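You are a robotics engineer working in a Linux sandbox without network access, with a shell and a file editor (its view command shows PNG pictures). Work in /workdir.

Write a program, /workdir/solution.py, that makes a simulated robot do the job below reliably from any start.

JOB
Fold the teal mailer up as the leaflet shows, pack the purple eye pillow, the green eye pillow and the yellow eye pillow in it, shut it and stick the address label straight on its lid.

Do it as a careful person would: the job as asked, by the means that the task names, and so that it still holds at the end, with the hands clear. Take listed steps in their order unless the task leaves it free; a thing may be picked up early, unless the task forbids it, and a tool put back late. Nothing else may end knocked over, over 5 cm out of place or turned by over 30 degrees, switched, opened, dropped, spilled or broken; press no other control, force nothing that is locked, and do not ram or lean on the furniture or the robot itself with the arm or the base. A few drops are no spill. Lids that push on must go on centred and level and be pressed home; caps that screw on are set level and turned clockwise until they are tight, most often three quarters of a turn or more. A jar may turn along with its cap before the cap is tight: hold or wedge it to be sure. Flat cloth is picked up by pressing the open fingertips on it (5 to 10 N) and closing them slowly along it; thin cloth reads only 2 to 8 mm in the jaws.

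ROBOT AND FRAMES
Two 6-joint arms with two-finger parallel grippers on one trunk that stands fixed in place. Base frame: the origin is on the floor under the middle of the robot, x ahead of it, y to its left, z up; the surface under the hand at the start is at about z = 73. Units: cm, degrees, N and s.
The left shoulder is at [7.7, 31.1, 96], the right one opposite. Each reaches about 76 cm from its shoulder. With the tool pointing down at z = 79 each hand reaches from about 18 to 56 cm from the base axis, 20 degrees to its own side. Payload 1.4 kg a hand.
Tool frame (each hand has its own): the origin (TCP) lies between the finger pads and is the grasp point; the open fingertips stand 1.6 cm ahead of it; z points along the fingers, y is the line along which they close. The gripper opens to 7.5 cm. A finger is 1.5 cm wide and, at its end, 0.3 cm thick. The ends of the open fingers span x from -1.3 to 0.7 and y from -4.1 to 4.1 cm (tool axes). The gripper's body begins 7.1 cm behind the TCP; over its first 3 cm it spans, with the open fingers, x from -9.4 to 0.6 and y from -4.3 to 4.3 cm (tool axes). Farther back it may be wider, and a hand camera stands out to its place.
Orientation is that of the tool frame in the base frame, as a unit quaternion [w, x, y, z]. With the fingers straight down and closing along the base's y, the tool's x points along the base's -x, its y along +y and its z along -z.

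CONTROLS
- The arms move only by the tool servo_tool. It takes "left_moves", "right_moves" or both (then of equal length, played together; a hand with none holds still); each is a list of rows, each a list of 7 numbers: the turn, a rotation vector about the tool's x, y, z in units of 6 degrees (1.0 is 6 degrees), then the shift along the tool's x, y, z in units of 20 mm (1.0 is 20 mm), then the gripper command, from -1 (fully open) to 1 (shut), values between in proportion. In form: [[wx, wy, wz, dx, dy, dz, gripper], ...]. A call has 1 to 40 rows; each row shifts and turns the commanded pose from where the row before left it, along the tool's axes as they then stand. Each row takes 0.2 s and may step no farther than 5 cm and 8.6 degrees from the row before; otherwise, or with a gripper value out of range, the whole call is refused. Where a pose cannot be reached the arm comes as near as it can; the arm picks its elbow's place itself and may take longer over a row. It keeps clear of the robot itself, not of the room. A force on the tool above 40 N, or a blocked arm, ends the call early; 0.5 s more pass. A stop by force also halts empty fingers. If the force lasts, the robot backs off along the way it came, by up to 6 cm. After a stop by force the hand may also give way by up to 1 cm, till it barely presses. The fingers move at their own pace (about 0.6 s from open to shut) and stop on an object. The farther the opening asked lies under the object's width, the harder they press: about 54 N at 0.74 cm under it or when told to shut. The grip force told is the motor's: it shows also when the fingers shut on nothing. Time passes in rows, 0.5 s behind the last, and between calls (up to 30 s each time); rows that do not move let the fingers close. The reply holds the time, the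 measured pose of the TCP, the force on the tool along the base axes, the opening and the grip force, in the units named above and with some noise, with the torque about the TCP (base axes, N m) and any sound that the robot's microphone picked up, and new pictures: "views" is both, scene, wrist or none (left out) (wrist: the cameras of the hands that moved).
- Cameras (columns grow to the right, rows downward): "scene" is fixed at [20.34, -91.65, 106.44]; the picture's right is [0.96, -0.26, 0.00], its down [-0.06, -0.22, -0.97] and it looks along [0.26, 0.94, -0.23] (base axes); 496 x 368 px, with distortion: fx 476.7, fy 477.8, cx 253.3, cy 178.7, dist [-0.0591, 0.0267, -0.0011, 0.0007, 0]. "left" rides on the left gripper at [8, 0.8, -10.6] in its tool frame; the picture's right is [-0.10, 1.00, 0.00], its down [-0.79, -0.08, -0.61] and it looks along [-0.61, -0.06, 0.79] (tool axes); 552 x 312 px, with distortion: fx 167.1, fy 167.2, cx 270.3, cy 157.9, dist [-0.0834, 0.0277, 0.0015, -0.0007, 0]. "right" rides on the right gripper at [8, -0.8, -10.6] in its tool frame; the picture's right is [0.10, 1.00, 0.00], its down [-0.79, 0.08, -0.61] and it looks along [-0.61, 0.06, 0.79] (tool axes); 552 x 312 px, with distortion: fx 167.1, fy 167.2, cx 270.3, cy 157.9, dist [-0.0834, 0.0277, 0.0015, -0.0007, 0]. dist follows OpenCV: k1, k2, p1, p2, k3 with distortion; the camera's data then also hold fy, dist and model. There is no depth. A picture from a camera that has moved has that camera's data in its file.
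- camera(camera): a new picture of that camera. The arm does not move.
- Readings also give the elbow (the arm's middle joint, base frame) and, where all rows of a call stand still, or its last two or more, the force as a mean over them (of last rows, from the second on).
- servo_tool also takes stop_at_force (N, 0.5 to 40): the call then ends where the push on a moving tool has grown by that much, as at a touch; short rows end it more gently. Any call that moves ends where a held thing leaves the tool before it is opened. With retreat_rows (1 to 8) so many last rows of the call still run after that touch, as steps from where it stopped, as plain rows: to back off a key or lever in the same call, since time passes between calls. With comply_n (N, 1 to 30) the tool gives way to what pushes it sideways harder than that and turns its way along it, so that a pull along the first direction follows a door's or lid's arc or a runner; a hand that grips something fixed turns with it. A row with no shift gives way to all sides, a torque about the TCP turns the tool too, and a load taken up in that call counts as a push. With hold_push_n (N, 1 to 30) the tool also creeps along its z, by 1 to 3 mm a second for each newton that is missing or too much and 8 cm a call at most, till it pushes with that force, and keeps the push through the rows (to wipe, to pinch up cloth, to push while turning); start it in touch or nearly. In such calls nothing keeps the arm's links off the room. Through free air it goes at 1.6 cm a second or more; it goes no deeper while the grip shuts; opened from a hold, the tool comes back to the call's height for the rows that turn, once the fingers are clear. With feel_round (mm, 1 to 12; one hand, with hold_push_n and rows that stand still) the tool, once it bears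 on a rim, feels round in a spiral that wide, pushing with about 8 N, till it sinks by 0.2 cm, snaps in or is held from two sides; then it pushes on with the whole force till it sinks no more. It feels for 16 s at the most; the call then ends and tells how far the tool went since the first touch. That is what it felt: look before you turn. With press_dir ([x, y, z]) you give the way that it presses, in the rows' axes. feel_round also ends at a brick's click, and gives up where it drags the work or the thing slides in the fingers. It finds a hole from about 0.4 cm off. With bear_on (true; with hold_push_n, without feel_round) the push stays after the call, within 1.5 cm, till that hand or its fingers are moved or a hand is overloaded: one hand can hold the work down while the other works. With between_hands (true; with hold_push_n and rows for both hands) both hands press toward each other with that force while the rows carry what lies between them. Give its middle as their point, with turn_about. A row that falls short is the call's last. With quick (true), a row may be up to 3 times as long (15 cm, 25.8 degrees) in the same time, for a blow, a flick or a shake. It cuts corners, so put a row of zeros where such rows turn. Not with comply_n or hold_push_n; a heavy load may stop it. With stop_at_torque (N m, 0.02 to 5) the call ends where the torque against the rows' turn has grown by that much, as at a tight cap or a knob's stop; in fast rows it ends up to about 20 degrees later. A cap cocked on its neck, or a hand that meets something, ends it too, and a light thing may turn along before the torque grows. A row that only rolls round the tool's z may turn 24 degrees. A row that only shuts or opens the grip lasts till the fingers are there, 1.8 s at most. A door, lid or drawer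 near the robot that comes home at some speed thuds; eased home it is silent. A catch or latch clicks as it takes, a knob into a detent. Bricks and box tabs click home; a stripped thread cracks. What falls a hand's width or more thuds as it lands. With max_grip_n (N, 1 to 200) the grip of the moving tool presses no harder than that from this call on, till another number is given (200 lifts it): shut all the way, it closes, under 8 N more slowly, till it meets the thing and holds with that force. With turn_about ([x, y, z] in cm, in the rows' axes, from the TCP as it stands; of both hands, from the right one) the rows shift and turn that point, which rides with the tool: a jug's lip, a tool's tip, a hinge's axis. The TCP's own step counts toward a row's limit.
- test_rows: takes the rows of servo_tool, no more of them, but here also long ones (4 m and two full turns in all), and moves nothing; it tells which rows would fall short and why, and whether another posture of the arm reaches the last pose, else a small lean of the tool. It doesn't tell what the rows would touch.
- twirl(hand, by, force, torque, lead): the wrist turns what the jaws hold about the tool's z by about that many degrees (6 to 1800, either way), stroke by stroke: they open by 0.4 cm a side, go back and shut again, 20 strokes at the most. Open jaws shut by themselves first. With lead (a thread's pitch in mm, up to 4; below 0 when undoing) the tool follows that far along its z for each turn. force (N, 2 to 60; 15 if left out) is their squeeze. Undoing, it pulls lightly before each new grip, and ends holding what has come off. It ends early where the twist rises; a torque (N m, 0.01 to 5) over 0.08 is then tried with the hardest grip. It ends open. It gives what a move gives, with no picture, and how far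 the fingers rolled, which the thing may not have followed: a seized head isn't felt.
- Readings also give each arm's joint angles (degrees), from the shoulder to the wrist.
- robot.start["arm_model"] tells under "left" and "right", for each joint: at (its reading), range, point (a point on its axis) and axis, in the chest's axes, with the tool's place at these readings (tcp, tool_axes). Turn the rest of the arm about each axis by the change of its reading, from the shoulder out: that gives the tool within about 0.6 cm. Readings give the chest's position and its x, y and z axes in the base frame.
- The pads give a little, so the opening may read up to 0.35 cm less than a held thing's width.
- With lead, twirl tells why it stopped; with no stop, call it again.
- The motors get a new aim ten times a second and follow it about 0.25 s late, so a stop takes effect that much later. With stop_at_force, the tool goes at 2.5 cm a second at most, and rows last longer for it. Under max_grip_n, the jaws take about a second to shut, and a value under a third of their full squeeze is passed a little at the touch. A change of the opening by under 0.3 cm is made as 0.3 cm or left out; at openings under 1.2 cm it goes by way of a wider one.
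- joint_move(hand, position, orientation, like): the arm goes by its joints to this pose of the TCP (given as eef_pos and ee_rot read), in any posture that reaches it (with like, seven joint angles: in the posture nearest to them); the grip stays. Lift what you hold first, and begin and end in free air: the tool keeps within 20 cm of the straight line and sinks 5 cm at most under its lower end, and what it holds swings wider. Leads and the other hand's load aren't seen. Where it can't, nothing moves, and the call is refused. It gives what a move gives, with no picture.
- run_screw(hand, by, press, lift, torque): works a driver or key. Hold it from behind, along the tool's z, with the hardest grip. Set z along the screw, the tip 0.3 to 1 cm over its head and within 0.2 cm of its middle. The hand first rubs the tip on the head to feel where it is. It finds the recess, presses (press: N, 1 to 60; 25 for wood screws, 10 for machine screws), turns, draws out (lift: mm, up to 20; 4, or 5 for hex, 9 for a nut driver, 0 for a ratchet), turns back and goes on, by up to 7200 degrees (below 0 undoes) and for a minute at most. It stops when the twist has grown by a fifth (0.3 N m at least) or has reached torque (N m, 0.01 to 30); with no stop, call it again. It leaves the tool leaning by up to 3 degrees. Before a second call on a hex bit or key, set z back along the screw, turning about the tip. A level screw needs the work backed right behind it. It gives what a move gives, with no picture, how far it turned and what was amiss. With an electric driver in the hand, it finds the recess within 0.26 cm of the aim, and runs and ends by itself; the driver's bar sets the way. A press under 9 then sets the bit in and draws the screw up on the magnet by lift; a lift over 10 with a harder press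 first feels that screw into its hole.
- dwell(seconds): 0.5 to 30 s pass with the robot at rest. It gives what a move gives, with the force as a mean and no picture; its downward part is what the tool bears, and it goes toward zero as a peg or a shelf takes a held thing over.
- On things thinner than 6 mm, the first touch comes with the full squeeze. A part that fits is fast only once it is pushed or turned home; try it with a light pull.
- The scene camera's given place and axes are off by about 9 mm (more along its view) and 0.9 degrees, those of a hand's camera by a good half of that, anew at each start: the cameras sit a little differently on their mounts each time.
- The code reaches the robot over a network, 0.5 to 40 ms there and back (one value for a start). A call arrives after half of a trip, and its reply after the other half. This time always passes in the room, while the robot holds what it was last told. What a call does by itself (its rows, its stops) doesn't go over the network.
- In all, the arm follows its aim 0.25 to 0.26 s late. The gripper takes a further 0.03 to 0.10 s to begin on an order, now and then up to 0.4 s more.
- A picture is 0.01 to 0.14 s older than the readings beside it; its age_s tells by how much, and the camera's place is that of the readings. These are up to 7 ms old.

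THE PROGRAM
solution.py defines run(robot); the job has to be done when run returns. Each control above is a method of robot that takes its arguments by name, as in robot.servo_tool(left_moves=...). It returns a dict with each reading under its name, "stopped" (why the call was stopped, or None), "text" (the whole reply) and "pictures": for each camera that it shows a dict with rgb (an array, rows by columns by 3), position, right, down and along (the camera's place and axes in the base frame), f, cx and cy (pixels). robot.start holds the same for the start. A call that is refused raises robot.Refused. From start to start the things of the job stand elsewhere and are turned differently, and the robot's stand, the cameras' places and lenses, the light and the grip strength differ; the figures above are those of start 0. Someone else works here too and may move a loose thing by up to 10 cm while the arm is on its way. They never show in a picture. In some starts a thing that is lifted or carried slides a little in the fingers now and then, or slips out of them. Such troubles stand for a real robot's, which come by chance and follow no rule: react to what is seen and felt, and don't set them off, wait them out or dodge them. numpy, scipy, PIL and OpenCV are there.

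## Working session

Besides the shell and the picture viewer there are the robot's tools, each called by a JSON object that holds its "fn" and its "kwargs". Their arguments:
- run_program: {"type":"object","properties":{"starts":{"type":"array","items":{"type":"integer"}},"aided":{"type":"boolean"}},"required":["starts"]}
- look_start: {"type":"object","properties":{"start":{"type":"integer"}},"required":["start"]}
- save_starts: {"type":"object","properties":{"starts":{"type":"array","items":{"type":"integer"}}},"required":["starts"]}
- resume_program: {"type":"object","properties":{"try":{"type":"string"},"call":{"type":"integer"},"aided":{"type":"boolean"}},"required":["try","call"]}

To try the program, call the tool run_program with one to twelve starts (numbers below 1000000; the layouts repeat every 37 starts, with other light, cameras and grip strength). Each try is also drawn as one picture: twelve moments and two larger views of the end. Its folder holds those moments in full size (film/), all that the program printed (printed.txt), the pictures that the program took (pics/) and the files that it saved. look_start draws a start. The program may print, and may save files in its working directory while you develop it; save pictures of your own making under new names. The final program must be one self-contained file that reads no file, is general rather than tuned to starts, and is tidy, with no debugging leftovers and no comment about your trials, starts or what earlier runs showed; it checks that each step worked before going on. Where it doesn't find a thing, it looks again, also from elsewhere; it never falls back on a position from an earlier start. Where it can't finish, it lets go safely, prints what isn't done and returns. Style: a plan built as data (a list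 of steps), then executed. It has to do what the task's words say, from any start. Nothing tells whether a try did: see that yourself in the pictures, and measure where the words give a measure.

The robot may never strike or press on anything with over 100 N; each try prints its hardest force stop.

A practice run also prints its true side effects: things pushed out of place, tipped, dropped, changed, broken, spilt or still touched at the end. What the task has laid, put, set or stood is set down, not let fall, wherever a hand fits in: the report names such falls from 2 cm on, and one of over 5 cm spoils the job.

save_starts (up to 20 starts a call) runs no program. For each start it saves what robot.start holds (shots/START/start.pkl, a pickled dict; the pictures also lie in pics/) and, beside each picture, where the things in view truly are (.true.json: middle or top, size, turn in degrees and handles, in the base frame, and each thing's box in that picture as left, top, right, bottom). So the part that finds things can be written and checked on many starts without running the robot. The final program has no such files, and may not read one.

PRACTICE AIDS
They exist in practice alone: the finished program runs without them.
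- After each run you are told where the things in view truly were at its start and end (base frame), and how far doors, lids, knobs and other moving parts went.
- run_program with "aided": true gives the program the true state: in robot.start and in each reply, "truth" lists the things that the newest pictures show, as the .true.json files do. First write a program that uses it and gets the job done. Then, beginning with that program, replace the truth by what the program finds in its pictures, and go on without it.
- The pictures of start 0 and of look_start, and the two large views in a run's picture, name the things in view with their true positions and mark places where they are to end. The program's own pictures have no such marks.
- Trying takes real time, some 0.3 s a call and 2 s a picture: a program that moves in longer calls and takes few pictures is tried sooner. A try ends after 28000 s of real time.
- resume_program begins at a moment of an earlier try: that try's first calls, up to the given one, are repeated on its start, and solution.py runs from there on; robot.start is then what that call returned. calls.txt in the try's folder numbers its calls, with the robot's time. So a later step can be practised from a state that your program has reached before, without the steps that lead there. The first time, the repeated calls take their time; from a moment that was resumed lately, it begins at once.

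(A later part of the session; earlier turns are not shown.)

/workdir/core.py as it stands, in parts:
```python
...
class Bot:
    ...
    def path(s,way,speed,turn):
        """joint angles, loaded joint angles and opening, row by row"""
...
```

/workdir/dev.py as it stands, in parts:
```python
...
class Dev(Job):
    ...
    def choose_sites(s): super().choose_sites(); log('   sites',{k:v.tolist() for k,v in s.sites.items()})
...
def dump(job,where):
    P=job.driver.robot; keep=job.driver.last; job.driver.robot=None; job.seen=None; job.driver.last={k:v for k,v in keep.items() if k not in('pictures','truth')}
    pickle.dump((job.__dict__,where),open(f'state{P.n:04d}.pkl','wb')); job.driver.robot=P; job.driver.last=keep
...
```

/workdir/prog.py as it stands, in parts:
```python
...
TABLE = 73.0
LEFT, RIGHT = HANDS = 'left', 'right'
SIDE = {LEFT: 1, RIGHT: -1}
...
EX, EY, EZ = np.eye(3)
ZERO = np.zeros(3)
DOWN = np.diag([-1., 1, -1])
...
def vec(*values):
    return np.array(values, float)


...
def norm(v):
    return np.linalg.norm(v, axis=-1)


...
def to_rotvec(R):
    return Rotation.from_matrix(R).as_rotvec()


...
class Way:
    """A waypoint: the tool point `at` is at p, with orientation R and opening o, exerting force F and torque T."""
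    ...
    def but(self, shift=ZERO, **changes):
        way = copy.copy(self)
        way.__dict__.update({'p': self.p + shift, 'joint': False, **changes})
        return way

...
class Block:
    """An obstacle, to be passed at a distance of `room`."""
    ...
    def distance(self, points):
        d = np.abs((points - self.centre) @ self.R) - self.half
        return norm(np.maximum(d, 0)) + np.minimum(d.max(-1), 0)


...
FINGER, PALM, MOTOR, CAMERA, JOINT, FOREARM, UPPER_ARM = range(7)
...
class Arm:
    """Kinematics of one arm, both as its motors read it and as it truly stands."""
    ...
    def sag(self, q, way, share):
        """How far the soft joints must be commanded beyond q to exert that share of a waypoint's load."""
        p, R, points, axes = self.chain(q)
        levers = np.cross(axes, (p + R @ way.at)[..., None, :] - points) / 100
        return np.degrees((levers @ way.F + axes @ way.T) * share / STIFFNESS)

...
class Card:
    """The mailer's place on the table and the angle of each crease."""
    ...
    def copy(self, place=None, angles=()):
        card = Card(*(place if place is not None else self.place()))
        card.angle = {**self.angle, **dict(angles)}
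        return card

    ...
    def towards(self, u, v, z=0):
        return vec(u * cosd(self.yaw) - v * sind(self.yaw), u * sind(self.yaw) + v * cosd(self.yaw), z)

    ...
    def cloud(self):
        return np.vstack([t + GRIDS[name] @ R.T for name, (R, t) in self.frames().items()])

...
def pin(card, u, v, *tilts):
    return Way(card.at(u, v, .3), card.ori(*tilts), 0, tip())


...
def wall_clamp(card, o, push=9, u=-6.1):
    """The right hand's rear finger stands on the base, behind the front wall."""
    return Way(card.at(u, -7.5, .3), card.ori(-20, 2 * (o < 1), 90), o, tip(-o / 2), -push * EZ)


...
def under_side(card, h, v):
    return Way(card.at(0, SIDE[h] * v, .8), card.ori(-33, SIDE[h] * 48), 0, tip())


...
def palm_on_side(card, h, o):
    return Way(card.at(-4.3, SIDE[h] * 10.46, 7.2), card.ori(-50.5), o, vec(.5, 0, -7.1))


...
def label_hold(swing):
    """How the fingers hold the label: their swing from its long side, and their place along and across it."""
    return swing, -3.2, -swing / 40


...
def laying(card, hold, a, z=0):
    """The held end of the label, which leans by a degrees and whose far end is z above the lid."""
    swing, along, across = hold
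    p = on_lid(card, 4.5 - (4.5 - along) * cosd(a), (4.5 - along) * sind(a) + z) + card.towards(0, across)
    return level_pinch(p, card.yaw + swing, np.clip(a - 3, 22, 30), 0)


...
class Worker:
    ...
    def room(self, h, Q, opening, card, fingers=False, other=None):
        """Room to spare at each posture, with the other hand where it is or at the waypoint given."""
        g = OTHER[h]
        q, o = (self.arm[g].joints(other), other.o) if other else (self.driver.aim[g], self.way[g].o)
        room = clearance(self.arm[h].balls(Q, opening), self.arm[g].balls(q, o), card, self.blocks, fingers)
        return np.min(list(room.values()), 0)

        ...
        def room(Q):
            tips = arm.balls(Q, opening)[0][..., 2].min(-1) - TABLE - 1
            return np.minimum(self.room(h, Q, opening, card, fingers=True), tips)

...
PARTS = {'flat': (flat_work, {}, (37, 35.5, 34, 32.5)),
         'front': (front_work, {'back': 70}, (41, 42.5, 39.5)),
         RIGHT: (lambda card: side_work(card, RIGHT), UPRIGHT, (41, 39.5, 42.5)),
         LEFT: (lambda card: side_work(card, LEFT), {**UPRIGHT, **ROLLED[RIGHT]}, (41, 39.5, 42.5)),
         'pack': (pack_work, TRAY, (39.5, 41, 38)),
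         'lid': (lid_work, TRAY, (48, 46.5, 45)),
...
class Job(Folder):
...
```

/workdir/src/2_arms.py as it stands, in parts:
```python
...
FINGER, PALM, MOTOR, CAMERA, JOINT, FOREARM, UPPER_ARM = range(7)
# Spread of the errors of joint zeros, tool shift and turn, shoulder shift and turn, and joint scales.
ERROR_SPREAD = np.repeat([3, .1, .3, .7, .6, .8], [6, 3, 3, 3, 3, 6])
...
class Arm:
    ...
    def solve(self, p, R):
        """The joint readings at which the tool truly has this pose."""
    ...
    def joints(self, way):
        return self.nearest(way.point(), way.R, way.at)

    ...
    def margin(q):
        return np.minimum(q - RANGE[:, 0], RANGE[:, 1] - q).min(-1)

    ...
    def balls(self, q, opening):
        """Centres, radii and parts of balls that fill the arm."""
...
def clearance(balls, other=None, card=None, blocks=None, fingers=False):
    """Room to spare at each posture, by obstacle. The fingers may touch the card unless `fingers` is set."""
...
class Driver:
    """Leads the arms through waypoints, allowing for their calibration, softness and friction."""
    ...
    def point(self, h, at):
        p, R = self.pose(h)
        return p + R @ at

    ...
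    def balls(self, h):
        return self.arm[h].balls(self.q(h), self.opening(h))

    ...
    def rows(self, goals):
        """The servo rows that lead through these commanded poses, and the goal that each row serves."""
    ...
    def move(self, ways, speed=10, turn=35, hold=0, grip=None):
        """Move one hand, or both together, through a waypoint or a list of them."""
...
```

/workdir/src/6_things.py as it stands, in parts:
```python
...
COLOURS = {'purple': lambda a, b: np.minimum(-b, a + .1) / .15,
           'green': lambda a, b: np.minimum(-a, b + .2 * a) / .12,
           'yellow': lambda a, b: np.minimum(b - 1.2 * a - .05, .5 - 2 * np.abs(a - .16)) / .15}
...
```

```bash
cd /workdir; cat src/8c_finish.py; grep -h "robot's body" runs/*/log.txt | cut -c1-150 | sort | uniq -c | sort -rn | head -20; grep -l "robot's body" runs/*/log.txt
```

```text
# ---------------------------------------------------------------- packing, shutting and labelling

class Job(Folder):
    def __init__(self, robot):
        super().__init__(robot)
        self.packed = []

    def pack(self, colour):
        """Lay a pillow on top of those in the tray, by way of a handier place if need be."""
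        for _ in range(4):
            if colour in self.packed:
                return
            self.inspect(LEFT)
            if self.transfer(colour, [stacked(self.card, len(self.packed))], 20):
                self.see_pillow(colour)
                u, v, _ = (self.blocks[colour].centre - self.card.centre) @ self.card.axes()
                self.require(abs(u) < 4 and abs(v) < 5, f'the {colour} pillow is not in the tray')
                self.packed.append(colour)
                del self.blocks[colour]
                return
            spots = [spot for _, spot in self.parking(colour, balls_round(self.card.cloud(), 6))]
            self.transfer(colour, spots[:12:2], 55) or self.drag(colour)
        raise Trouble(f'the {colour} pillow cannot be gripped')

    def fold_tuck(self):
        if self.bent('tuck', 40):
            return
        self.approach(LEFT, lambda: tuck_grip(self.card, 0, 3, 12))
        a = max(self.card.angle['tuck'], 0)
        self.move(LEFT, tuck_grip(self.card, a, 3, 12), tuck_grip(self.card, a, 3))
        self.driver.settle(LEFT, .2)
        self.move(LEFT, tuck_grip(self.card, a).slack(), hold=4, grip=200)
        self.require_grip(LEFT, 'tuck flap')
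        self.move(LEFT, *(tuck_grip(self.card, b) for b in np.linspace(a, 104, 8)[1:]), turn=25, hold=2)
        self.move(LEFT, tuck_grip(self.card, 85), tuck_grip(self.card, 70), tuck_grip(self.card, 52).slack())
        self.move(LEFT, tuck_grip(self.card, 52, 2.5), tuck_grip(self.card, 52, 2.5, 13))
        self.check(LEFT, {'tuck': 51}, 38, doubt=6)

    def start_wing(self, h):
        """Bend a wing so far that a finger can go on to push it from outside."""
        name = f'{h} wing'
        if self.bent(name, 30):
            return
        self.approach(h, lambda: wing_grip(self.card, h, max(self.card.angle[name], 3), 3.5, 17.5))
        a = max(self.card.angle[name], 3)
        self.move(h, wing_grip(self.card, h, a, 3.5))
        self.move(h, wing_grip(self.card, h, a).slack(), hold=4, grip=20)
        self.require_grip(h, 'wing')
        self.move(h, *(wing_grip(self.card, h, b) for b in np.linspace(15, 78, 5)), turn=25, hold=2)
        self.move(h, wing_grip(self.card, h, 37).slack())
        self.move(h, wing_grip(self.card, h, 37, 2.5), wing_grip(self.card, h, 37, 2.5, 17), grip=200)
        self.expect({name: 38}, 6)

    def fold_wing(self, h):
        """Push a wing flat against the lid and take both between the fingers, while the other hand bears the push."""
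        g, held = OTHER[h], self.way[OTHER[h]]
        self.approach(h, lambda: beside_lid(self.card, h, self.card.angle['lid'], 1.7, 16.5))
        ways = [behind_wing(self.card, h, a, 37) for a in (37, 48, 60, 75, 90, 105, 120, 135, 150, 160)]
        bearing = [held.but(F=held.F - way.F, T=held.T - np.cross(way.p - held.p, way.F) / 100) for way in ways]
        self.driver.move({h: ways, g: bearing}, speed=5)
        self.driver.move({h: lid_grip(self.card, h, 0, 0), g: held}, hold=4)
        self.move(h, lid_grip(self.card, h, 0, 1.6 * (h == LEFT)), grip=200)
        self.expect({f'{h} wing': 172, 'lid': 0}, 2)
        self.require_grip(h, 'lid and its wing', .75, .35)

    def off_wing(self, h, a, gap):
        self.move(h, beside_lid(self.card, h, a, 2.1, 6.7), hold=1)
        self.move(h, beside_lid(self.card, h, a, gap, 9.2), beside_lid(self.card, h, a, gap, 15), speed=5)
        self.expect({f'{h} wing': 98})

    def crease_lid(self):
        """Bend the lid forward, and slide the box to its last site on the way back."""
        self.move(LEFT, *(lid_grip(self.card, LEFT, a) for a in (0, 10, 20, 30, 45, 58)), turn=20, hold=2)
        self.require_grip(LEFT, 'lid and its wing', .75, .35)
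        self.card = self.card.copy(self.sites['shut'])
        self.move(LEFT, lid_grip(self.card, LEFT, 37, .3), lid_grip(self.card, LEFT, 29, 0), speed=6, turn=20)
        self.off_wing(LEFT, 29, 3.4)
        self.check(LEFT, {'lid': 28}, 18, doubt=5)

    def bend_tuck(self):
        """The right hand pinches the tuck flap towards the lid, against the left hand behind the box."""
        def together(*stages, speed):
            ways = [straddle(card, *stage) for stage in stages]
            stops = [stop.but(F=-card.towards(1, 0) * max(way.F @ card.towards(1, 0) - .3, 0)) for way in ways]
            self.driver.move({LEFT: stops, RIGHT: ways}, speed=speed)

        def over():
            return straddle(self.card, self.card.angle['lid'], self.card.angle['tuck'], 3.9, -20, 7.5).slack(3 * EZ)

        self.go(LEFT, backstop(self.card).but(self.card.towards(1.5, 0, 1)))
        self.approach(RIGHT, over)
        card, stop, a = self.card, backstop(self.card), self.card.angle['lid']
        self.move(LEFT, stop)
        self.move(RIGHT, over().but(-2.4 * EZ))
        for h in HANDS:
            self.driver.settle(h)
        together((max(a, 42), 56, 3.9, -20, 7.5), (max(a, 50), 62, 3.9, -20, 7.5), (55, 72, 3.8, -20, 7.5), speed=5)
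        together((56, 85, 3.7, -22), (56, 100, 3.6, -24), (56, 117, 3.5, -24), speed=4)
        self.driver.move({LEFT: stop, RIGHT: self.way[RIGHT].slack(F=-1.5 * EZ)}, hold=2)
        self.expect({'lid': 53, 'tuck': 114}, 6, {'lid': a, 'tuck': 52})

    def lower_lid(self):
        """Turn the pinched lid down until the tuck flap has gone in behind the front wall."""
        for _ in range(5):
            self.require(self.look(RIGHT), 'the mailer is not in sight')
            self.require_bent('tuck', 102, 140)
            a = self.card.angle['lid']
            if a >= 70:
                return
            step, way = min(74 - a, 12), self.way[RIGHT]
            self.move(RIGHT, way.turned(self.card.at(6.65, 0, 6.66), rot(self.card.towards(0, -1), step)), speed=4,
                      hold=2)
            self.expect({'lid': a + .8 * step, 'tuck': self.card.angle['tuck']}, 4)
        raise Trouble('the lid does not go down')

    def press_lid(self):
        """The front finger lets the tuck flap go and the rear one pushes the lid home."""
        card, way = self.card, self.way[RIGHT]
        side, hinge = -np.sign(way.at[1]), card.at(6.65, 0, 6.66)
        way = way.but(p=way.point(tip(side * way.o / 2)), o=6, at=tip(3 * side), F=-4 * EZ)
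        self.move(RIGHT, way, hold=2)
        for a, tilt, push in ((80, -22, 4), (90, -5, 5)):
            p = way.turned(hinge, rot(card.towards(0, -1), a - card.angle['lid'])).p
            self.move(RIGHT, way.but(p=p, R=straddle(card, a, 90, 3, tilt).R, F=-push * EZ), speed=4)
        self.move(RIGHT, self.way[RIGHT].but(F=-15 * EZ), hold=3)
        self.lift(RIGHT, 8 * EZ)
        self.lift(LEFT, card.towards(1, 3, 7))
        self.expect({'tuck': 90, 'left wing': 90, 'right wing': 90}, 3, {'lid': 50, 'tuck': 55})
        self.check(RIGHT, {'lid': 90}, 64, doubt=8)

    def press_home(self):
        self.approach(RIGHT, lambda: on_label(self.card, -5, -15).but(6 * EZ))
        way = on_label(self.card.copy(angles={'lid': 90}), -5, -15)
        self.move(RIGHT, way.but(F=-4 * EZ), way.but(F=-18 * EZ), speed=4, hold=3)
        self.lift(RIGHT, 9 * EZ)
        self.check(RIGHT, {'lid': 90}, 82, doubt=8)

    def see_label(self):
        """Look closely at the label on its feeder; tells whether it still lies where it was thought to."""
        before = self.blocks['label']
        now = find_label(self.views(RIGHT), before.centre, 15) or self.seek('label')
        self.blocks.update(label=now, feeder=feeder_under(now))
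        return norm(now.centre - before.centre) < 1.5 and abs(now.yaw - before.yaw) < 8

    def take_label(self):
        def make(hold):
            label = self.blocks['label']
            return [label_grip(label, hold, 3).but(label.R @ shift) for shift in (vec(-5, 0, 2), ZERO)]

        def margin(hold):
            ways = *make(hold), laying(self.card, hold, 33, 3), laying(self.card, hold, 6)
            return min(8, *(Arm.margin(self.arm[RIGHT].solve(way.point(), way.R)) for way in ways))

        for _ in range(4):
            hold = max(map(label_hold, (0, 15, -15, 30, -30)), key=margin)
            self.go(RIGHT, make(hold)[0])
            if self.see_label():
                break
        (far, way), label = make(hold), self.blocks['label']
        self.move(RIGHT, far.but(-2 * EZ), way)
        self.driver.settle(RIGHT)
        self.move(RIGHT, way.but(o=0), hold=4, grip=20)
        self.move(RIGHT, way.but(label.R @ vec(-.5, 0, 2), o=0), speed=3)
        self.move(RIGHT, way.but(label.R @ vec(-2, 0, 7), o=0), speed=6)
        self.held[RIGHT] = hold
        if not self.see_hold():
            self.go(RIGHT, far.but(3 * EZ, o=0))
            if find_label(self.views(RIGHT), label.centre, 5):
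                del self.held[RIGHT]
                raise Trouble('the label has stayed on its feeder')

    def watch(self, point, axes):
        choice, _ = self.choose(LEFT, lambda *choice: [watching(point, axes, *choice)], (0, -8, -16, -24),
                                (0, -45, -90, 45, -135))
        self.go(LEFT, watching(point, axes, *choice))

    def see_hold(self):
        """Look how the label sits in the fingers, in which it may have slid; tells whether it was seen there."""
        self.go(RIGHT, showing(self.card))
        swing, along, across = self.held[RIGHT]
        p, R = self.driver.point(RIGHT, tip()), self.driver.pose(RIGHT)[1]
        axes = frame(-R[:, 1], x=R[:, 2]) @ rot(EY, 5)
        centre = p - axes @ rot(EZ, -swing) @ vec(along, across, 0)
        self.watch(centre, axes)
        label = find_label(self.views(LEFT), centre, 8, axes)
        seen = label and norm(label.centre - centre) < 4.5 and abs(label.yaw + swing) < 40
        if seen:
            self.held[RIGHT] = -label.yaw, *((p - label.centre) @ axes @ label.R)[:2]
        return seen

    def lay_label(self):
        """The far end goes on first, and the left hand pins it while the right one lets go."""
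        if RIGHT not in self.held:
            return
        self.approach(RIGHT, lambda: laying(self.card, self.held[RIGHT], 33, 3))
        card, hold = self.card, self.held[RIGHT]
        self.move(RIGHT, laying(card, hold, 33, 1.5))
        self.driver.settle(RIGHT)
        self.move(RIGHT, *(laying(card, hold, a) for a in (33, 25, 15, 6)), speed=3)
        self.tap_label(2.8)
        opened = self.way[RIGHT].but(.5 * EZ, o=1.4)
        del self.held[RIGHT]
        self.move(RIGHT, opened, hold=2)
        self.move(RIGHT, opened.but(card.towards(-5, 0, .5)), speed=3, grip=200)
        self.lift(RIGHT, card.towards(-2, -8, 6))
        self.home(RIGHT)
        self.lift(LEFT, 2 * EZ)

    def tap_label(self, u):
        tilts, _ = self.choose(LEFT, lambda *tilts: [on_label(self.card, u, *tilts)], (0, 15, -15), (20, 0, 40),
                               (-30, -60, -90, 60))
        way = on_label(self.card, u, *tilts)
        self.go(LEFT, way.but(3 * EZ))
        self.move(LEFT, way.but(EZ), way, way.but(F=-8 * EZ))

    def press_label(self):
        for u in (0, -3):
            self.tap_label(u)
            self.lift(LEFT, 3 * EZ)

    def check_label(self):
        self.watch(on_lid(self.card, 0), self.card.axes())
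        self.check(LEFT, {'lid': 90}, 82, doubt=4)
        label = find_label(self.views(LEFT), on_lid(self.card, 0), 10, self.card.axes())
        self.require(label, 'the label is not to be seen on the lid')
        self.require(abs(label.yaw) < 8 and norm(label.centre - on_lid(self.card, 0)) < 2.5, 'the label is askew')

      1 {'stopped': None, 'text': "right hand would fall short: row 3, 4, 5, 6, 7 (row 3: the arm would meet the robot's body; short by 3.0 cm and 0.0 degrees
      1 right hand would fall short: row 2 (row 2: the arm would meet the robot's body; short by 1.7 cm and 0.0 degrees; no clear posture reaches the last pos
      1    !! ["right hand out of reach, approached as far as the arm can: row 8 (row 8: the arm would meet the robot's body; short by 0.6 cm and 4.0 degrees)
      1    !! ["right hand out of reach, approached as far as the arm can: row 7 (row 7: the arm would meet the robot's body; short by 0.3 cm and 1.0 degrees)
      1    !! ["right hand out of reach, approached as far as the arm can: row 5 (row 5: the arm would meet the robot's body; short by 0.7 cm and 1.0 degrees)
      1    !! ["right hand out of reach, approached as far as the arm can: row 2 (row 2: the arm would meet the robot's body; short by 2.0 cm and 6.0 degrees)
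      1    !! None ["right hand out of reach, approached as far as the arm can: row 8 (row 8: the arm would meet the robot's body; short by 0.7 cm and 2.0 deg
      1    !! None ["right hand out of reach, approached as far as the arm can: row 5 (row 5: the arm would meet the robot's body; short by 0.7 cm and 3.0 deg
      1    !! None ["right hand out of reach, approached as far as the arm can: row 11 (row 11: the arm would meet the robot's body; short by 0.7 cm and 2.0 d
      1    !! None ["right hand out of reach, approached as far as the arm can: row 1 (row 1: the arm would meet the robot's body; short by 1.0 cm and 2.0 deg
      1    !! None ["right hand out of reach, approached as far as the arm can: row 1 (row 1: the arm would meet the robot's body; short by 1.0 cm and 1.0 deg
      1    !! None ["right hand out of reach, approached as far as the arm can: row 1 (row 1: the arm would meet the robot's body; short by 0.4 cm and 4.0 deg
      1    !! None ["right hand out of reach, approached as far as the arm can: row 1 (row 1: the arm would meet the robot's body; short by 0.4 cm and 2.0 deg
      1    !! None ["right hand out of reach, approached as far as the arm can: row 1 (row 1: the arm would meet the robot's body; short by 0.3 cm and 0.0 deg
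      1     !! right hand out of reach, approached as far as the arm can: row 9 (row 9: the arm would meet the robot's body; short by 1.4 cm and 
      1     !! right hand out of reach, approached as far as the arm can: row 9 (row 9: the arm would meet the robot's body; short by 0.6 cm and 
      1     !! right hand out of reach, approached as far as the arm can: row 9 (row 9: the arm would meet the robot's body; short by 0.5 cm and 
      1     !! right hand out of reach, approached as far as the arm can: row 8 (row 8: the arm would meet the robot's body; short by 1.8 cm and 
      1     !! right hand out of reach, approached as far as the arm can: row 8 (row 8: the arm would meet the robot's body; short by 1.7 cm and 
      1     !! right hand out of reach, approached as far as the arm can: row 8 (row 8: the arm would meet the robot's body; short by 1.2 cm and 
runs/018_start30/log.txt
runs/019_start30/log.txt
runs/030_start30/log.txt
runs/033_start30/log.txt
runs/035_start30/log.txt
runs/069_start30/log.txt
runs/080_start27/log.txt
runs/080_start5/log.txt
runs/082_start27/log.txt
runs/085_start27/log.txt
runs/097_start16/log.txt
runs/106_start47/log.txt
runs/106_start57/log.txt
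runs/106_start60/log.txt
```

```bash
cd /workdir; cat > t10.py <<'E'
from dev import *
def load(run,n):
    job=Dev.__new__(Dev); job.__dict__,w=pickle.load(open(f'runs/{run}/state{n:04d}.pkl','rb')); return job
def rep(job,h,way,tag):
    arm=job.arm[h]; q=arm.joints(way); qs=q+arm.sag(q,way,1); out=[]
    nom=copy.copy(arm); nom.errors=arm.errors*0; nom.offset=ZERO
    for a,qq in((arm,q),(arm,qs),(nom,q),(nom,qs)):
        C,r,part=a.balls(qq,0); d=np.hypot(np.maximum(C[:,0]-16.5,0),np.maximum(C[:,2]-83.4,0))-1.8-r; d[part>=FOREARM]=99; i=d.argmin(); out.append(f'{d[i]:.1f}')
    c=clearance(nom.balls(qs,0)); print(tag,out,'part',part[i],C[i],'q',qs.round(),'shoulder',round(c['shoulder'],1), 'wrist',C[-18],C[-17])
j=load('106_start57',116); j.card=j.card.copy((31.9,5.5,4.4)); print(j.sites['flat']); rep(j,RIGHT,pin(j.card,-3.5,-9.2,-12,-50).but(F=-20*EZ),'57 pin')
j=load('106_start47',555); hold=j.held[RIGHT]; print(hold); j.card=j.card.copy((43.3,.3,5.2))
for a in(33,25,15,6): rep(j,RIGHT,laying(j.card,hold,a),f'47 lay {a}')
rep(j,RIGHT,laying(j.card,hold,6).but(j.card.towards(-5,0,1)),'47 back')
j=load('106_start60',85); print(j.sites['flat'])
E
python3 t10.py; sed -n 14,40p runs/106_start53/log.txt | cut -c1-200; grep -n "sites" runs/106_start*/log.txt | cut -c1-150; sed -n 555,572p runs/106_start47/calls.txt
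```

```text
[32.5  6.   8. ]
57 pin ['-1.5', '-3.6', '-1.1', '-3.6'] part 3.0 [ 15.6 -15.3  78.4] q [ 24.  43. 148. -32.  61.  41.] shoulder 7.1 wrist [ 32.5 -17.9  85.2] [ 25.4 -21.2  90.1]
(np.float64(-1.0), np.float64(-2.924554508320791), np.float64(0.05104828882880383))
47 lay 33 ['7.7', '7.7', '7.7', '7.7'] part 2.0 [23.   1.3 94.1] q [ 59.  33. 124. -21. 135. -57.] shoulder 18.4 wrist [27.   4.7 96.8] [22.3 -3.  98.2]
47 lay 25 ['3.9', '3.9', '3.8', '3.8'] part 2.0 [21.2  1.1 90.6] q [ 61.  39. 128. -40. 141. -62.] shoulder 17.3 wrist [25.   4.2 94.1] [20.5 -3.9 94.2]
47 lay 15 ['2.7', '2.7', '2.6', '2.6'] part 2.0 [20.8  1.1 89.4] q [ 61.  41. 128. -42. 141. -62.] shoulder 17.0 wrist [24.6  4.2 92.8] [20.2 -3.9 93. ]
47 lay 6 ['1.7', '1.7', '1.6', '1.6'] part 2.0 [20.6  1.1 88.2] q [ 62.  43. 128. -44. 142. -62.] shoulder 16.8 wrist [24.4  4.2 91.6] [20.1 -3.9 91.9]
47 back ['0.2', '0.2', '0.4', '0.4'] part 2.0 [17.5  0.6 88.5] q [ 69.  38. 134. -38. 147. -54.] shoulder 13.2 wrist [19.2  4.2 92.3] [15.9 -4.3 93.5]
[34. -6.  8.]
   look#33 r  250/2 [32.1 -7.4  0.3] err [0.1 0.1 0.2]   
   look#35 lr  378/6 [32.1 -8.   6.4] err [ 0.1 -0.   0.3]   
[91] t=145 3.0 prise left wing
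   look#38 l  198/3 [32.1 -7.9  6.4] err [0.1 0.1 0.3]   
   pinch True [5.5, 5.5, 5.45, 5.15]
   look#40 l  199/0 [32.  -7.7  6.6] err [-0.   0.  -0.5]  Lw=13 
[106] t=166 3.1 raise_back
   look#42 r  237/15 [32.  -7.8  6.5] err [ 0.  -0.1 -0.6]  Lw=13 
   pin err [-0.2 -0.3 -0.3]
   look#44 l  213/3 [32.  -7.6  6.7] err [ 0.   0.1 -0.4]  Lw=13 
   look#46 l  248/11 [31.8 -7.7  7.4] err [ 0.2  0.1 -0.7]  Lw=36(13) 
  TROUBLE the back panel stands at -1 degrees []
   note#48 trouble [31.6 -7.8  8.1] 0 Lw=36
  RECOVER
   look#51 lr  400/9 [31.8 -7.8  7.6] err [ 0.2  0.1 -0.6]   
[131] t=198 3.0 prise left wing
[131] t=198 3.1 raise_back
   look#54 r  233/12 [31.7 -7.8  7.4] err [ 0.1  0.  -0.7]   
   pin err [-0.1 -0.2 -0.4]
   look#56 l  201/12 [31.7 -7.6  7.6] err [ 0.1  0.2 -0.6]  lid=4 Lw=36 
   look#58 l  268/38 [32.3 -7.9  4.5] err [ 0.1  0.1 -0.6]  Lw=37 
  TROUBLE the back panel stands at -1 degrees []
   note#60 trouble [32.2 -8.   5.1] 0 Lw=37
  RECOVER
   look#63 lr  394/15 [32.3 -8.   4.6] err [ 0.1  0.  -0.5]   
[156] t=229 3.0 prise left wing
[156] t=229 3.1 raise_back
runs/106_start40/log.txt:3:[52] t=78 0.1 choose_sites
runs/106_start40/log.txt:4:   sites {'flat': [35.5, -2.0, 0.0], 'front': [41.0, -6.0, 0.0], 'right': [41.0, -2.0, -8.0], 'left': [41.0, -6.0, -8.0], '
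runs/106_start41/log.txt:3:[52] t=78 0.1 choose_sites
runs/106_start41/log.txt:4:   sites {'flat': [37.0, 0.0, 0.0], 'front': [41.0, 0.0, 0.0], 'right': [41.0, 4.0, 0.0], 'left': [41.0, 4.0, 0.0], 'pack':
runs/106_start44/log.txt:3:[52] t=79 0.1 choose_sites
runs/106_start44/log.txt:4:   sites {'flat': [32.5, 2.0, 8.0], 'front': [41.0, 0.0, 0.0], 'right': [41.0, 6.0, 0.0], 'left': [41.0, 6.0, 0.0], 'pack':
runs/106_start46/log.txt:3:[52] t=78 0.1 choose_sites
runs/106_start46/log.txt:4:   sites {'flat': [37.0, 0.0, 0.0], 'front': [41.0, 0.0, 0.0], 'right': [41.0, 0.0, 0.0], 'left': [41.0, 0.0, 0.0], 'pack':
runs/106_start47/log.txt:3:[52] t=80 0.1 choose_sites
runs/106_start47/log.txt:4:   sites {'flat': [37.0, -2.0, 0.0], 'front': [41.0, 0.0, 0.0], 'right': [41.0, 8.0, 0.0], 'left': [41.0, 0.0, 0.0], 'pack'
runs/106_start48/log.txt:3:[52] t=79 0.1 choose_sites
runs/106_start48/log.txt:4:   sites {'flat': [34.0, 2.0, 8.0], 'front': [41.0, 0.0, 0.0], 'right': [39.5, 8.0, 0.0], 'left': [41.0, 0.0, 0.0], 'pack':
runs/106_start50/log.txt:3:[52] t=78 0.1 choose_sites
runs/106_start50/log.txt:4:   sites {'flat': [35.5, -4.0, 0.0], 'front': [41.0, -8.0, 0.0], 'right': [39.5, 0.0, 0.0], 'left': [41.0, -8.0, 0.0], 'pac
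runs/106_start53/log.txt:3:[52] t=78 0.1 choose_sites
runs/106_start53/log.txt:4:   sites {'flat': [32.5, -8.0, 8.0], 'front': [41.0, -8.0, 0.0], 'right': [39.5, -2.0, 0.0], 'left': [41.0, -8.0, 0.0], 'pa
runs/106_start54/log.txt:3:[52] t=79 0.1 choose_sites
runs/106_start54/log.txt:4:   sites {'flat': [32.5, -6.0, 8.0], 'front': [41.0, -6.0, 0.0], 'right': [42.5, 0.0, -16.0], 'left': [41.0, -8.0, -8.0], '
runs/106_start57/log.txt:3:[52] t=78 0.1 choose_sites
runs/106_start57/log.txt:4:   sites {'flat': [32.5, 6.0, 8.0], 'front': [42.5, 6.0, 8.0], 'right': [39.5, 12.0, -8.0], 'left': [41.0, 0.0, 0.0], 'pack
runs/106_start60/log.txt:3:[52] t=78 0.1 choose_sites
runs/106_start60/log.txt:4:   sites {'flat': [34.0, -6.0, 8.0], 'front': [41.0, -12.0, 0.0], 'right': [39.5, -10.0, 0.0], 'left': [39.5, -10.0, 0.0], 
runs/106_start63/log.txt:3:[52] t=80 0.1 choose_sites
runs/106_start63/log.txt:4:   sites {'flat': [34.0, -6.0, 8.0], 'front': [41.0, -12.0, 0.0], 'right': [39.5, -8.0, 0.0], 'left': [41.0, -12.0, 0.0], '
555 837.4 s camera
556 840.8 s servo_tool
557 840.8 s camera
558 840.9 s camera
559 841.8 s servo_tool
560 844.6 s servo_tool
561 846.4 s servo_tool
562 847.8 s servo_tool
563 848.9 s servo_tool
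564 851.4 s servo_tool
565 852.9 s dwell
566 853.7 s joint_move
567 853.7 s camera
568 853.8 s camera
569 853.8 s camera
570 854.6 s servo_tool
571 855.9 s servo_tool
572 857.5 s servo_tool
```

```bash
cd /workdir; sed -n 1,111p src/6_things.py | grep -n -A22 "def surroundings"; cat > t11.py <<'E'
from dev import *
def load(run,n):
    job=Dev.__new__(Dev); job.__dict__,w=pickle.load(open(f'runs/{run}/state{n:04d}.pkl','rb')); return job
def parts(s,part,place):
    work,angles,_=PARTS[part]; blocks={n:b for n,b in s.blocks.items() if n not in COLOURS}
    if part not in('pack','lid','shut'): blocks['parked']=Block((43.5,blocks['foam'].centre[1]-7,TABLE-4),0,(22.4,19,11.6),-.3)
    card=Card(*place).copy(angles=angles); pts=card.cloud()[::5]; out={}
    for n,b in blocks.items(): out['card-'+n]=(np.maximum(1.5+min(4*b.room,0)-b.distance(pts),0)**2).sum()
    for h,ways in work(card).items():
        Q=s.arm[h].solve(np.array([w.point() for w in ways]),np.array([w.R for w in ways])); room=clearance(s.arm[h].balls(Q,2),blocks=blocks)
        room['table']=np.minimum(Arm.margin(Q)-4,(Q[:,2]-40)/2)/4
        for n,r in room.items(): out[f'{h[0]}-{n}[{r.argmin()}]{r.min():.1f}']=(np.maximum(.5-r,0)**2).sum()
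    print('  ',place,{k:round(float(v),1) for k,v in out.items() if v>.05})
if __name__=='__main__':
  for st in(44,53,54,57):
    j=load(f'106_start{st}',52); j.choose_sites=None; Job.choose_sites(j); y=j.sites['flat'][1]; print(st,j.sites['flat'],{n:b.centre[:2].round().tolist() for n,b in j.blocks.items() if n not in COLOURS})
    for x,yaw in((32.5,8),(34,8),(35.5,8),(35.5,0),(37,0)): parts(j,'flat',(x,y,yaw))
E
python3 t11.py
```

```text
103:def surroundings(card, label, foam):
104-    """What must not be touched: the leaflet beyond the card, and the goods beyond the foam and to the left of it."""
105-    x, y, _ = foam.centre
106-    return {'label': label, 'feeder': feeder_under(label), 'foam': foam,
107-            'leaflet': Block((max(card.cloud()[:, 0].max() + 1, 65) + 10.3, -2, TABLE + 10), 0, (20, 44, 20), 0),
108-            'goods': Block((x + 35, y + 10.7, TABLE + 5), 0, (40, 30, 10), .3),
109-            'gift tray': Block((x, y + 20, TABLE + 4), 0, (32, 30, 8), .5)}
110-
111-
44 [32.5  2.   8. ] {'label': [56.0, -29.0], 'feeder': [59.0, -28.0], 'foam': [36.0, 53.0], 'leaflet': [76.0, -2.0], 'goods': [71.0, 64.0], 'gift tray': [36.0, 73.0]}
   (32.5, np.float64(2.0), 8) {'l-table[8]-0.5': 0.9, 'r-shelf[0]0.3': 0.1}
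   (34, np.float64(2.0), 8) {'card-leaflet': 7.1}
   (35.5, np.float64(2.0), 8) {'card-leaflet': 33.6}
   (35.5, np.float64(2.0), 0) {'card-leaflet': 39.5}
   (37, np.float64(2.0), 0) {'card-leaflet': 72.3}
53 [32.5 -8.   8. ] {'label': [50.0, -39.0], 'feeder': [54.0, -40.0], 'foam': [30.0, 42.0], 'leaflet': [75.0, -2.0], 'goods': [65.0, 53.0], 'gift tray': [30.0, 62.0]}
   (32.5, np.float64(-8.0), 8) {'card-leaflet': 1.8, 'l-table[8]-0.2': 0.6, 'r-shelf[0]0.3': 0.1}
   (34, np.float64(-8.0), 8) {'card-leaflet': 21.9, 'l-table[1]-1.2': 3.0}
   (35.5, np.float64(-8.0), 8) {'card-leaflet': 53.2, 'l-table[1]-3.3': 14.3}
   (35.5, np.float64(-8.0), 0) {'card-leaflet': 60.2, 'l-table[1]-3.3': 14.3}
   (37, np.float64(-8.0), 0) {'card-leaflet': 92.8, 'l-table[1]-3.3': 14.3}
54 [32.5 -6.   8. ] {'label': [43.0, -38.0], 'feeder': [46.0, -40.0], 'foam': [30.0, 42.0], 'leaflet': [75.0, -2.0], 'goods': [65.0, 53.0], 'gift tray': [30.0, 62.0]}
   (32.5, np.float64(-6.0), 8) {'card-leaflet': 1.8, 'l-table[8]-0.6': 1.1, 'l-parked[2]0.1': 0.1, 'r-shelf[0]0.3': 0.1}
   (34, np.float64(-6.0), 8) {'card-leaflet': 21.9, 'l-parked[2]0.1': 0.1}
   (35.5, np.float64(-6.0), 8) {'card-leaflet': 53.2, 'l-table[1]-0.5': 0.9}
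   (35.5, np.float64(-6.0), 0) {'card-leaflet': 60.2, 'l-table[1]-1.2': 2.8}
   (37, np.float64(-6.0), 0) {'card-leaflet': 92.8, 'l-table[1]-3.3': 14.3}
57 [32.5  6.   8. ] {'label': [45.0, -25.0], 'feeder': [48.0, -27.0], 'foam': [36.0, 53.0], 'leaflet': [75.0, -2.0], 'goods': [71.0, 64.0], 'gift tray': [36.0, 73.0]}
   (32.5, np.float64(6.0), 8) {'card-leaflet': 1.8, 'l-table[8]0.1': 0.2, 'l-parked[2]-0.2': 0.5, 'r-shelf[0]0.3': 0.1}
   (34, np.float64(6.0), 8) {'card-leaflet': 21.9, 'l-goods[10]0.2': 0.1, 'l-parked[2]-0.2': 0.5, 'r-label[1]0.2': 0.1}
   (35.5, np.float64(6.0), 8) {'card-leaflet': 53.2, 'l-goods[10]0.0': 0.2, 'l-parked[2]-0.2': 0.5, 'r-label[1]-0.5': 1.0}
   (35.5, np.float64(6.0), 0) {'card-leaflet': 60.2, 'l-table[8]-1.8': 10.8}
   (37, np.float64(6.0), 0) {'card-leaflet': 92.8, 'l-table[10]-3.0': 20.7, 'r-label[1]-0.2': 0.5}
```

```bash
cd /workdir; cat > solution.py <<'E'
import sys; sys.path.insert(0,'/workdir')
from dev import *
def run(robot):
    d=Driver(robot); rng=np.random.default_rng(1); out=[]
    d.move({LEFT:Way(vec(30,50,100),DOWN,3,joint=True),RIGHT:Way(vec(30,-50,100),DOWN,3,joint=True)},speed=20)
    while len(out)<420:
        card=Card(rng.uniform(26,46),rng.uniform(-14,14),rng.uniform(-18,12)).copy(angles={'back':90,'lid':90})
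        k=rng.integers(8)
        h,w=[(RIGHT,lambda:laying(card,label_hold(rng.uniform(-30,30)),6).but(rng.uniform(0,4)*EZ)),(RIGHT,lambda:pin(card,-3.5,-9.2,-12,-50)),(RIGHT,lambda:palm_on_side(card,RIGHT,1)),(LEFT,lambda:palm_on_side(card,LEFT,1)),(RIGHT,lambda:wall_clamp(card,3)),
             (LEFT,lambda:pin(card,0,14,-30,10)),(RIGHT,lambda:laying(card,label_hold(0),6).but(rng.uniform(0,10)*EZ)),(LEFT,lambda:under_side(card,LEFT,24))][k]; w=w()
        arm=d.arm[h]; q=arm.solve(w.point(),w.R)
        if Arm.margin(q)<3: continue
        c=clearance(arm.balls(q,3))
        if not -3<min(c['shelf'],c['shoulder'])<3.5: continue
        p,R=d.command[h]; rows=[]
        for P,S in ((vec(38,SIDE[h]*25,95),R),(w.point()+vec(8,0,6),w.R),(w.point(),w.R)):
            rows.append(np.r_[np.degrees(to_rotvec(R.T@S))/6,(P-p)@R/2,.2].tolist()); p,R=P,S
        try: r=robot.test_rows(**{h+'_moves':rows})['text']
        except robot.Refused as e: r='REFUSED '+str(e)
        out.append((int(k),h,q,r))
    pickle.dump(out,open('body.pkl','wb'))
E
```

```text
(no output)
```

{"fn": "run_program", "kwargs": {"starts": [0], "aided": true}}

```text
start 0: the program ran to its end; ended at 11 s after 421 calls; force stops 0; side effects: none; picture: runs/120_start0/film.png
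truly, at the start (base frame, cm): teal mailer middle [36.6, -9.5, 73.1], turned -86.0 degrees; eye pillow middle [33.2, 30.1, 73.9], turned -172.0 degrees; teal mailer inside top [37.0, -9.5, 73.3], turned -86.0 degrees; eye pillow middle [45.2, 27.2, 73.9], turned 16.0 degrees; eye pillow middle [61.6, 17.0, 73.9], turned -49.0 degrees; address label middle [47.6, -43.8, 80.5], turned -122.0 degrees; foam insert middle [36.7, 43.5, 75.3], turned -89.0 degrees; teal mailer front wall middle [26.8, -10.3, 73.1], turned to 0.0 degrees (shut 90.0, open 0.0); gift tray middle [36.7, 62.0, 75.1], turned -90.0 degrees; teal mailer left front ear middle [25.8, 3.2, 73.1], turned to -0.0 degrees (shut 90.0, open 0.0); teal mailer right front ear middle [27.9, -23.7, 73.1], turned to -0.0 degrees (shut 90.0, open 0.0); teal mailer left outer wall middle [35.5, 4.5, 73.1], turned to 0.0 degrees (shut 90.0, open 0.0); teal mailer right outer wall middle [37.7, -23.6, 73.1], turned to 0.0 degrees (shut 90.0, open 0.0); teal mailer left wall top middle [35.3, 8.1, 73.1], turned to 0.0 degrees (shut 90.0, open 0.0); teal mailer back wall middle [46.5, -8.8, 73.1], turned to -0.0 degrees (shut 90.0, open 0.0); teal mailer right wall top middle [38.0, -27.2, 73.1], turned to 0.0 degrees (shut 90.0, open 0.0)
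truly, at the end (base frame, cm): teal mailer middle [36.6, -9.5, 73.1], turned -86.0 degrees; eye pillow middle [33.2, 30.1, 73.9], turned -172.0 degrees; teal mailer inside top [37.0, -9.5, 73.3], turned -86.0 degrees; eye pillow middle [45.2, 27.2, 73.9], turned 16.0 degrees; eye pillow middle [61.6, 17.0, 73.9], turned -49.0 degrees; address label middle [47.6, -43.8, 80.5], turned -122.0 degrees; foam insert middle [36.7, 43.5, 75.3], turned -89.0 degrees; gift tray middle [36.7, 62.0, 75.1], turned -90.0 degrees; tear bar middle [28.5, -68.0, 75.4], turned -90.0 degrees; guide rod middle [33.4, -68.0, 75.0], turned -90.0 degrees; label feeder middle [50.9, -45.7, 76.7], turned -122.0 degrees; bar holder middle [30.7, -68.0, 74.0], turned -90.0 degrees; cheek plate middle [46.7, -64.6, 76.4], turned -90.0 degrees; lavender tube middle [54.2, 49.5, 76.8], turned -90.0 degrees; teal mailer right inner wall middle [38.2, -30.7, 73.1], turned to 0.0 degrees (shut 90.0, open 0.0); cheek plate middle [46.7, -68.2, 76.4], turned -90.0 degrees
truly, parts that move: teal mailer front wall turns from 90 (shut) to 0 (open) degrees: 0 at the start, 0 to 0 on the way, 0 at the end; teal mailer left front ear turns from 90 (shut) to 0 (open) degrees: -0 at the start, -0 to -0 on the way, -0 at the end; teal mailer right front ear turns from 90 (shut) to 0 (open) degrees: -0 at the start, -0 to -0 on the way, -0 at the end; teal mailer left outer wall turns from 90 (shut) to 0 (open) degrees: 0 at the start, 0 to 0 on the way, 0 at the end; teal mailer right outer wall turns from 90 (shut) to 0 (open) degrees: 0 at the start, 0 to 0 on the way, 0 at the end; teal mailer left wall top turns from 90 (shut) to 0 (open) degrees: 0 at the start, 0 to 0 on the way, 0 at the end; teal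 mailer back wall turns from 90 (shut) to 0 (open) degrees: -0 at the start, -0 to -0 on the way, -0 at the end; teal mailer right wall top turns from 90 (shut) to 0 (open) degrees: 0 at the start, 0 to 0 on the way, 0 at the end
```

```bash
cd /workdir; cat > t12.py <<'E'
from dev import *
import collections
out=pickle.load(open(glob.glob('runs/120*/body.pkl')[0],'rb'))
print(collections.Counter(re.sub(r'[\d.]+','#',r)[:150] for *_,r in out).most_common(6))
for k in range(8):
    L=[]
    for kk,h,q,r in out:
        if kk!=k: continue
        c=clearance(Arm((0,0,96),h).balls(q,3)); L.append((min(c['shelf'],c['shoulder']),"robot's body" in r,'short' in r and 'would fall' in r))
    print(k,len(L),'hit up to',max([a for a,b,_ in L if b],default=np.nan).round(1) if any(b for _,b,_ in L) else None,'free from',round(min([a for a,b,c in L if not c],default=np.nan),1))
E
python3 t12.py
```

```text
[('every row is in reach', 344), ("right hand would fall short: row # (row #: the arm would meet the robot's body; short by # cm and # degrees; no clear posture reaches the last pose fr", 65), ("left hand would fall short: row # (row #: the arm would meet the robot's body; short by # cm and # degrees; no clear posture reaches the last pose fro", 6), ("right hand would fall short: row # (row #: the arm would meet the robot's body; short by # cm and # degrees; another posture of the arm reaches the la", 2), ("left hand would fall short: row # (row #: the arm would meet the robot's body; short by # cm and # degrees; another posture of the arm reaches the las", 2), ('right hand would fall short: row # (row #: the arm would meet the other arm; short by # cm and # degrees; no clear posture reaches the last pose from ', 1)]
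0 80 hit up to -0.3 free from -1.6
1 58 hit up to -1.8 free from -1.7
2 37 hit up to -2.9 free from -3.0
3 53 hit up to None free from -2.9
4 41 hit up to -2.1 free from -2.6
5 43 hit up to -2.5 free from -1.7
6 64 hit up to 0.5 free from -1.6
7 44 hit up to -2.2 free from -2.3
```

```bash
cd /workdir; cat > t13.py <<'E'
from dev import *
out=pickle.load(open(glob.glob('runs/120*/body.pkl')[0],'rb'))
data=[(Arm((0,0,96),h).balls(q,3),"robot's body" in r,k,h,q) for k,h,q,r in out if 'other arm' not in r]
y=np.array([d[1] for d in data])
def score(m,X,Z,tx,ty,tz):
    L=[]
    for (C,r,part),*_ in data:
        sh=np.hypot(np.maximum(C[:,0]-16.5,0),np.maximum(C[:,2]-83.4,0))-m-r; sh[part>=FOREARM]=99
        tr=norm(np.maximum(np.c_[C[:,0]-tx,np.abs(C[:,1])-ty,C[:,2]-tz],0))-r; tr[part>=UPPER_ARM]=99
        L.append(min(sh.min(),tr.min()))
    return np.array(L)
res=[]
for m,tx,ty,tz in itertools.product((-.5,0,.5,1),(6,10,11,12,13,14,15),(4,8,12,16,20),(90,95,110)):
    L=score(m,0,0,tx,ty,tz); res.append((int(((L<0)!=y).sum()),round(L[y].max(),1),round(L[~y].min(),1),m,tx,ty,tz))
for r in sorted(res)[:8]: print(r)
for (C,r,part),hit,k,h,q in data:
    c=clearance((C,r,part))['shelf']
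    if hit and c>-1.3: print(k,round(c,1),q.round(),'motor',C[part==MOTOR][-1],'joints',*C[part==JOINT],'cam',C[part==CAMERA][-1])
E
python3 t13.py
```

```text
(48, np.float64(1.7), np.float64(-2.0), -0.5, 11, 16, 90)
(48, np.float64(1.7), np.float64(-1.7), -0.5, 11, 8, 90)
(48, np.float64(2.0), np.float64(-1.8), -0.5, 10, 20, 90)
(48, np.float64(2.0), np.float64(-1.7), -0.5, 10, 16, 90)
(48, np.float64(2.0), np.float64(-1.5), -0.5, 10, 12, 90)
(49, np.float64(1.5), np.float64(-1.7), 0, 11, 4, 90)
(49, np.float64(1.7), np.float64(-2.0), -0.5, 11, 20, 90)
(49, np.float64(2.0), np.float64(-1.7), -0.5, 11, 4, 90)
6 0.5 [ 84.  20. 141. -13. 154. -35.] motor [ 6.8 -1.8 94.2] joints [ 9.5  3.1 96.2] [ 8.6 -5.4 99.6] cam [ 16.3 -13.4  92. ]
0 -0.9 [ 80.  51.  97.   3. 155. -32.] motor [11.2 13.6 89.8] joints [14.1 18.4 91.5] [12.7 10.1 95.3] cam [19.5  1.1 87.6]
6 -0.7 [ 88.  35. 115.  42. 157.  13.] motor [ 4.8  3.2 93.1] joints [ 7.2  8.3 91. ] [ 7.1  4.6 99.4] cam [ 10.8 -10.5  90.9]
0 -1.1 [ 73.  39. 134. -40. 147. -52.] motor [13.3  1.2 88.6] joints [16.5  5.1 91.7] [13.9 -3.6 92.8] cam [ 22.7 -10.4  86.4]
6 -0.9 [ 85.  23. 140. -12. 155. -31.] motor [ 6.5 -1.7 92.9] joints [ 9.2  3.3 94.6] [ 8.4 -5.  98.5] cam [ 15.6 -13.6  90.7]
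0 -1.0 [ 76.  49.  96.  53. 157.  21.] motor [12.9  8.1 90.2] joints [16.2 12.3 87.6] [15.5  9.7 96.3] cam [15.2 -6.7 88.1]
0 -0.3 [ 78.  46. 103.  25. 158.  -7.] motor [11.9  9.1 90.3] joints [15.1 14.1 90. ] [13.9  7.9 96.7] cam [17.3 -4.8 88.1]
0 -0.8 [ 70.  38. 148. -66. 131. -70.] motor [13.8 -4.5 88.9] joints [16.7 -1.1 92.8] [13.6 -9.6 91.7] cam [ 26.1 -13.1  86.7]
6 -0.3 [ 64.  32. 147. -27. 155. -31.] motor [15.4 -6.1 88.6] joints [19.6 -2.3 90.3] [15.9 -9.7 94.2] cam [ 19.7 -20.4  86.4]
0 -0.6 [ 75.  40. 125. -26. 151. -44.] motor [13.3  4.4 89.2] joints [16.6  8.6 91.8] [14.2 -0.1 94. ] cam [21.9 -7.9 87. ]
6 0.5 [ 86.  26. 126.  30. 158.   2.] motor [ 5.8  0.2 94.3] joints [ 8.4  5.5 93.2] [  8.    0.3 100.8] cam [ 12.3 -13.3  92.1]
6 -1.2 [ 79.  65.  67.  54. 158.   6.] motor [13.1 17.1 88.8] joints [16.3 21.9 87.4] [15.4 17.3 95.3] cam [17.4  2.8 86.6]
6 -0.1 [ 72.  38. 135. -41. 145. -54.] motor [14.1  0.9 89.5] joints [17.4  4.7 92.7] [14.6 -4.  93.5] cam [ 23.6 -10.6  87.3]
6 -0.8 [ 77.  56.  88.   8. 155. -30.] motor [14.1 15.6 88.7] joints [17.3 20.3 90.3] [15.5 12.2 94.3] cam [21.5  2.7 86.5]
6 -0.9 [ 74.  39. 121.  12. 158.  -8.] motor [13.   2.8 89. ] joints [16.6  7.5 88.8] [14.8  1.3 95.4] cam [ 17.5 -11.5  86.8]
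6 -1.1 [ 76.  57.  83.  49. 158.  10.] motor [14.  12.8 89.1] joints [17.4 17.4 87.4] [16.4 13.2 95.5] cam [17.4 -1.8 86.9]
0 -0.6 [ 73.  40. 119.  12. 158.  -9.] motor [13.9  3.4 89. ] joints [17.6  8.  89. ] [15.7  1.8 95.4] cam [ 18.2 -10.9  86.8]
0 -0.3 [ 67.  38. 126.  20. 158.   4.] motor [15.7 -0.9 88.7] joints [19.8  3.2 87.5] [17.9 -1.4 95.2] cam [ 17.4 -15.8  86.5]
6 -0.6 [ 72.  41. 129. -37. 147. -52.] motor [14.4  2.9 88.8] joints [17.7  6.8 91.9] [14.9 -1.9 92.9] cam [23.6 -8.8 86.6]
0 -0.8 [ 81.  59.  75.  44. 158.  -2.] motor [11.2 16.3 90.6] joints [14.3 21.4 89.9] [13.4 15.8 97.1] cam [16.8  2.5 88.4]
0 -1.0 [ 72.  41. 132. -43. 144. -56.] motor [14.2  2.  88.4] joints [17.5  5.7 91.7] [14.7 -3.  92.2] cam [24.2 -9.2 86.2]
```

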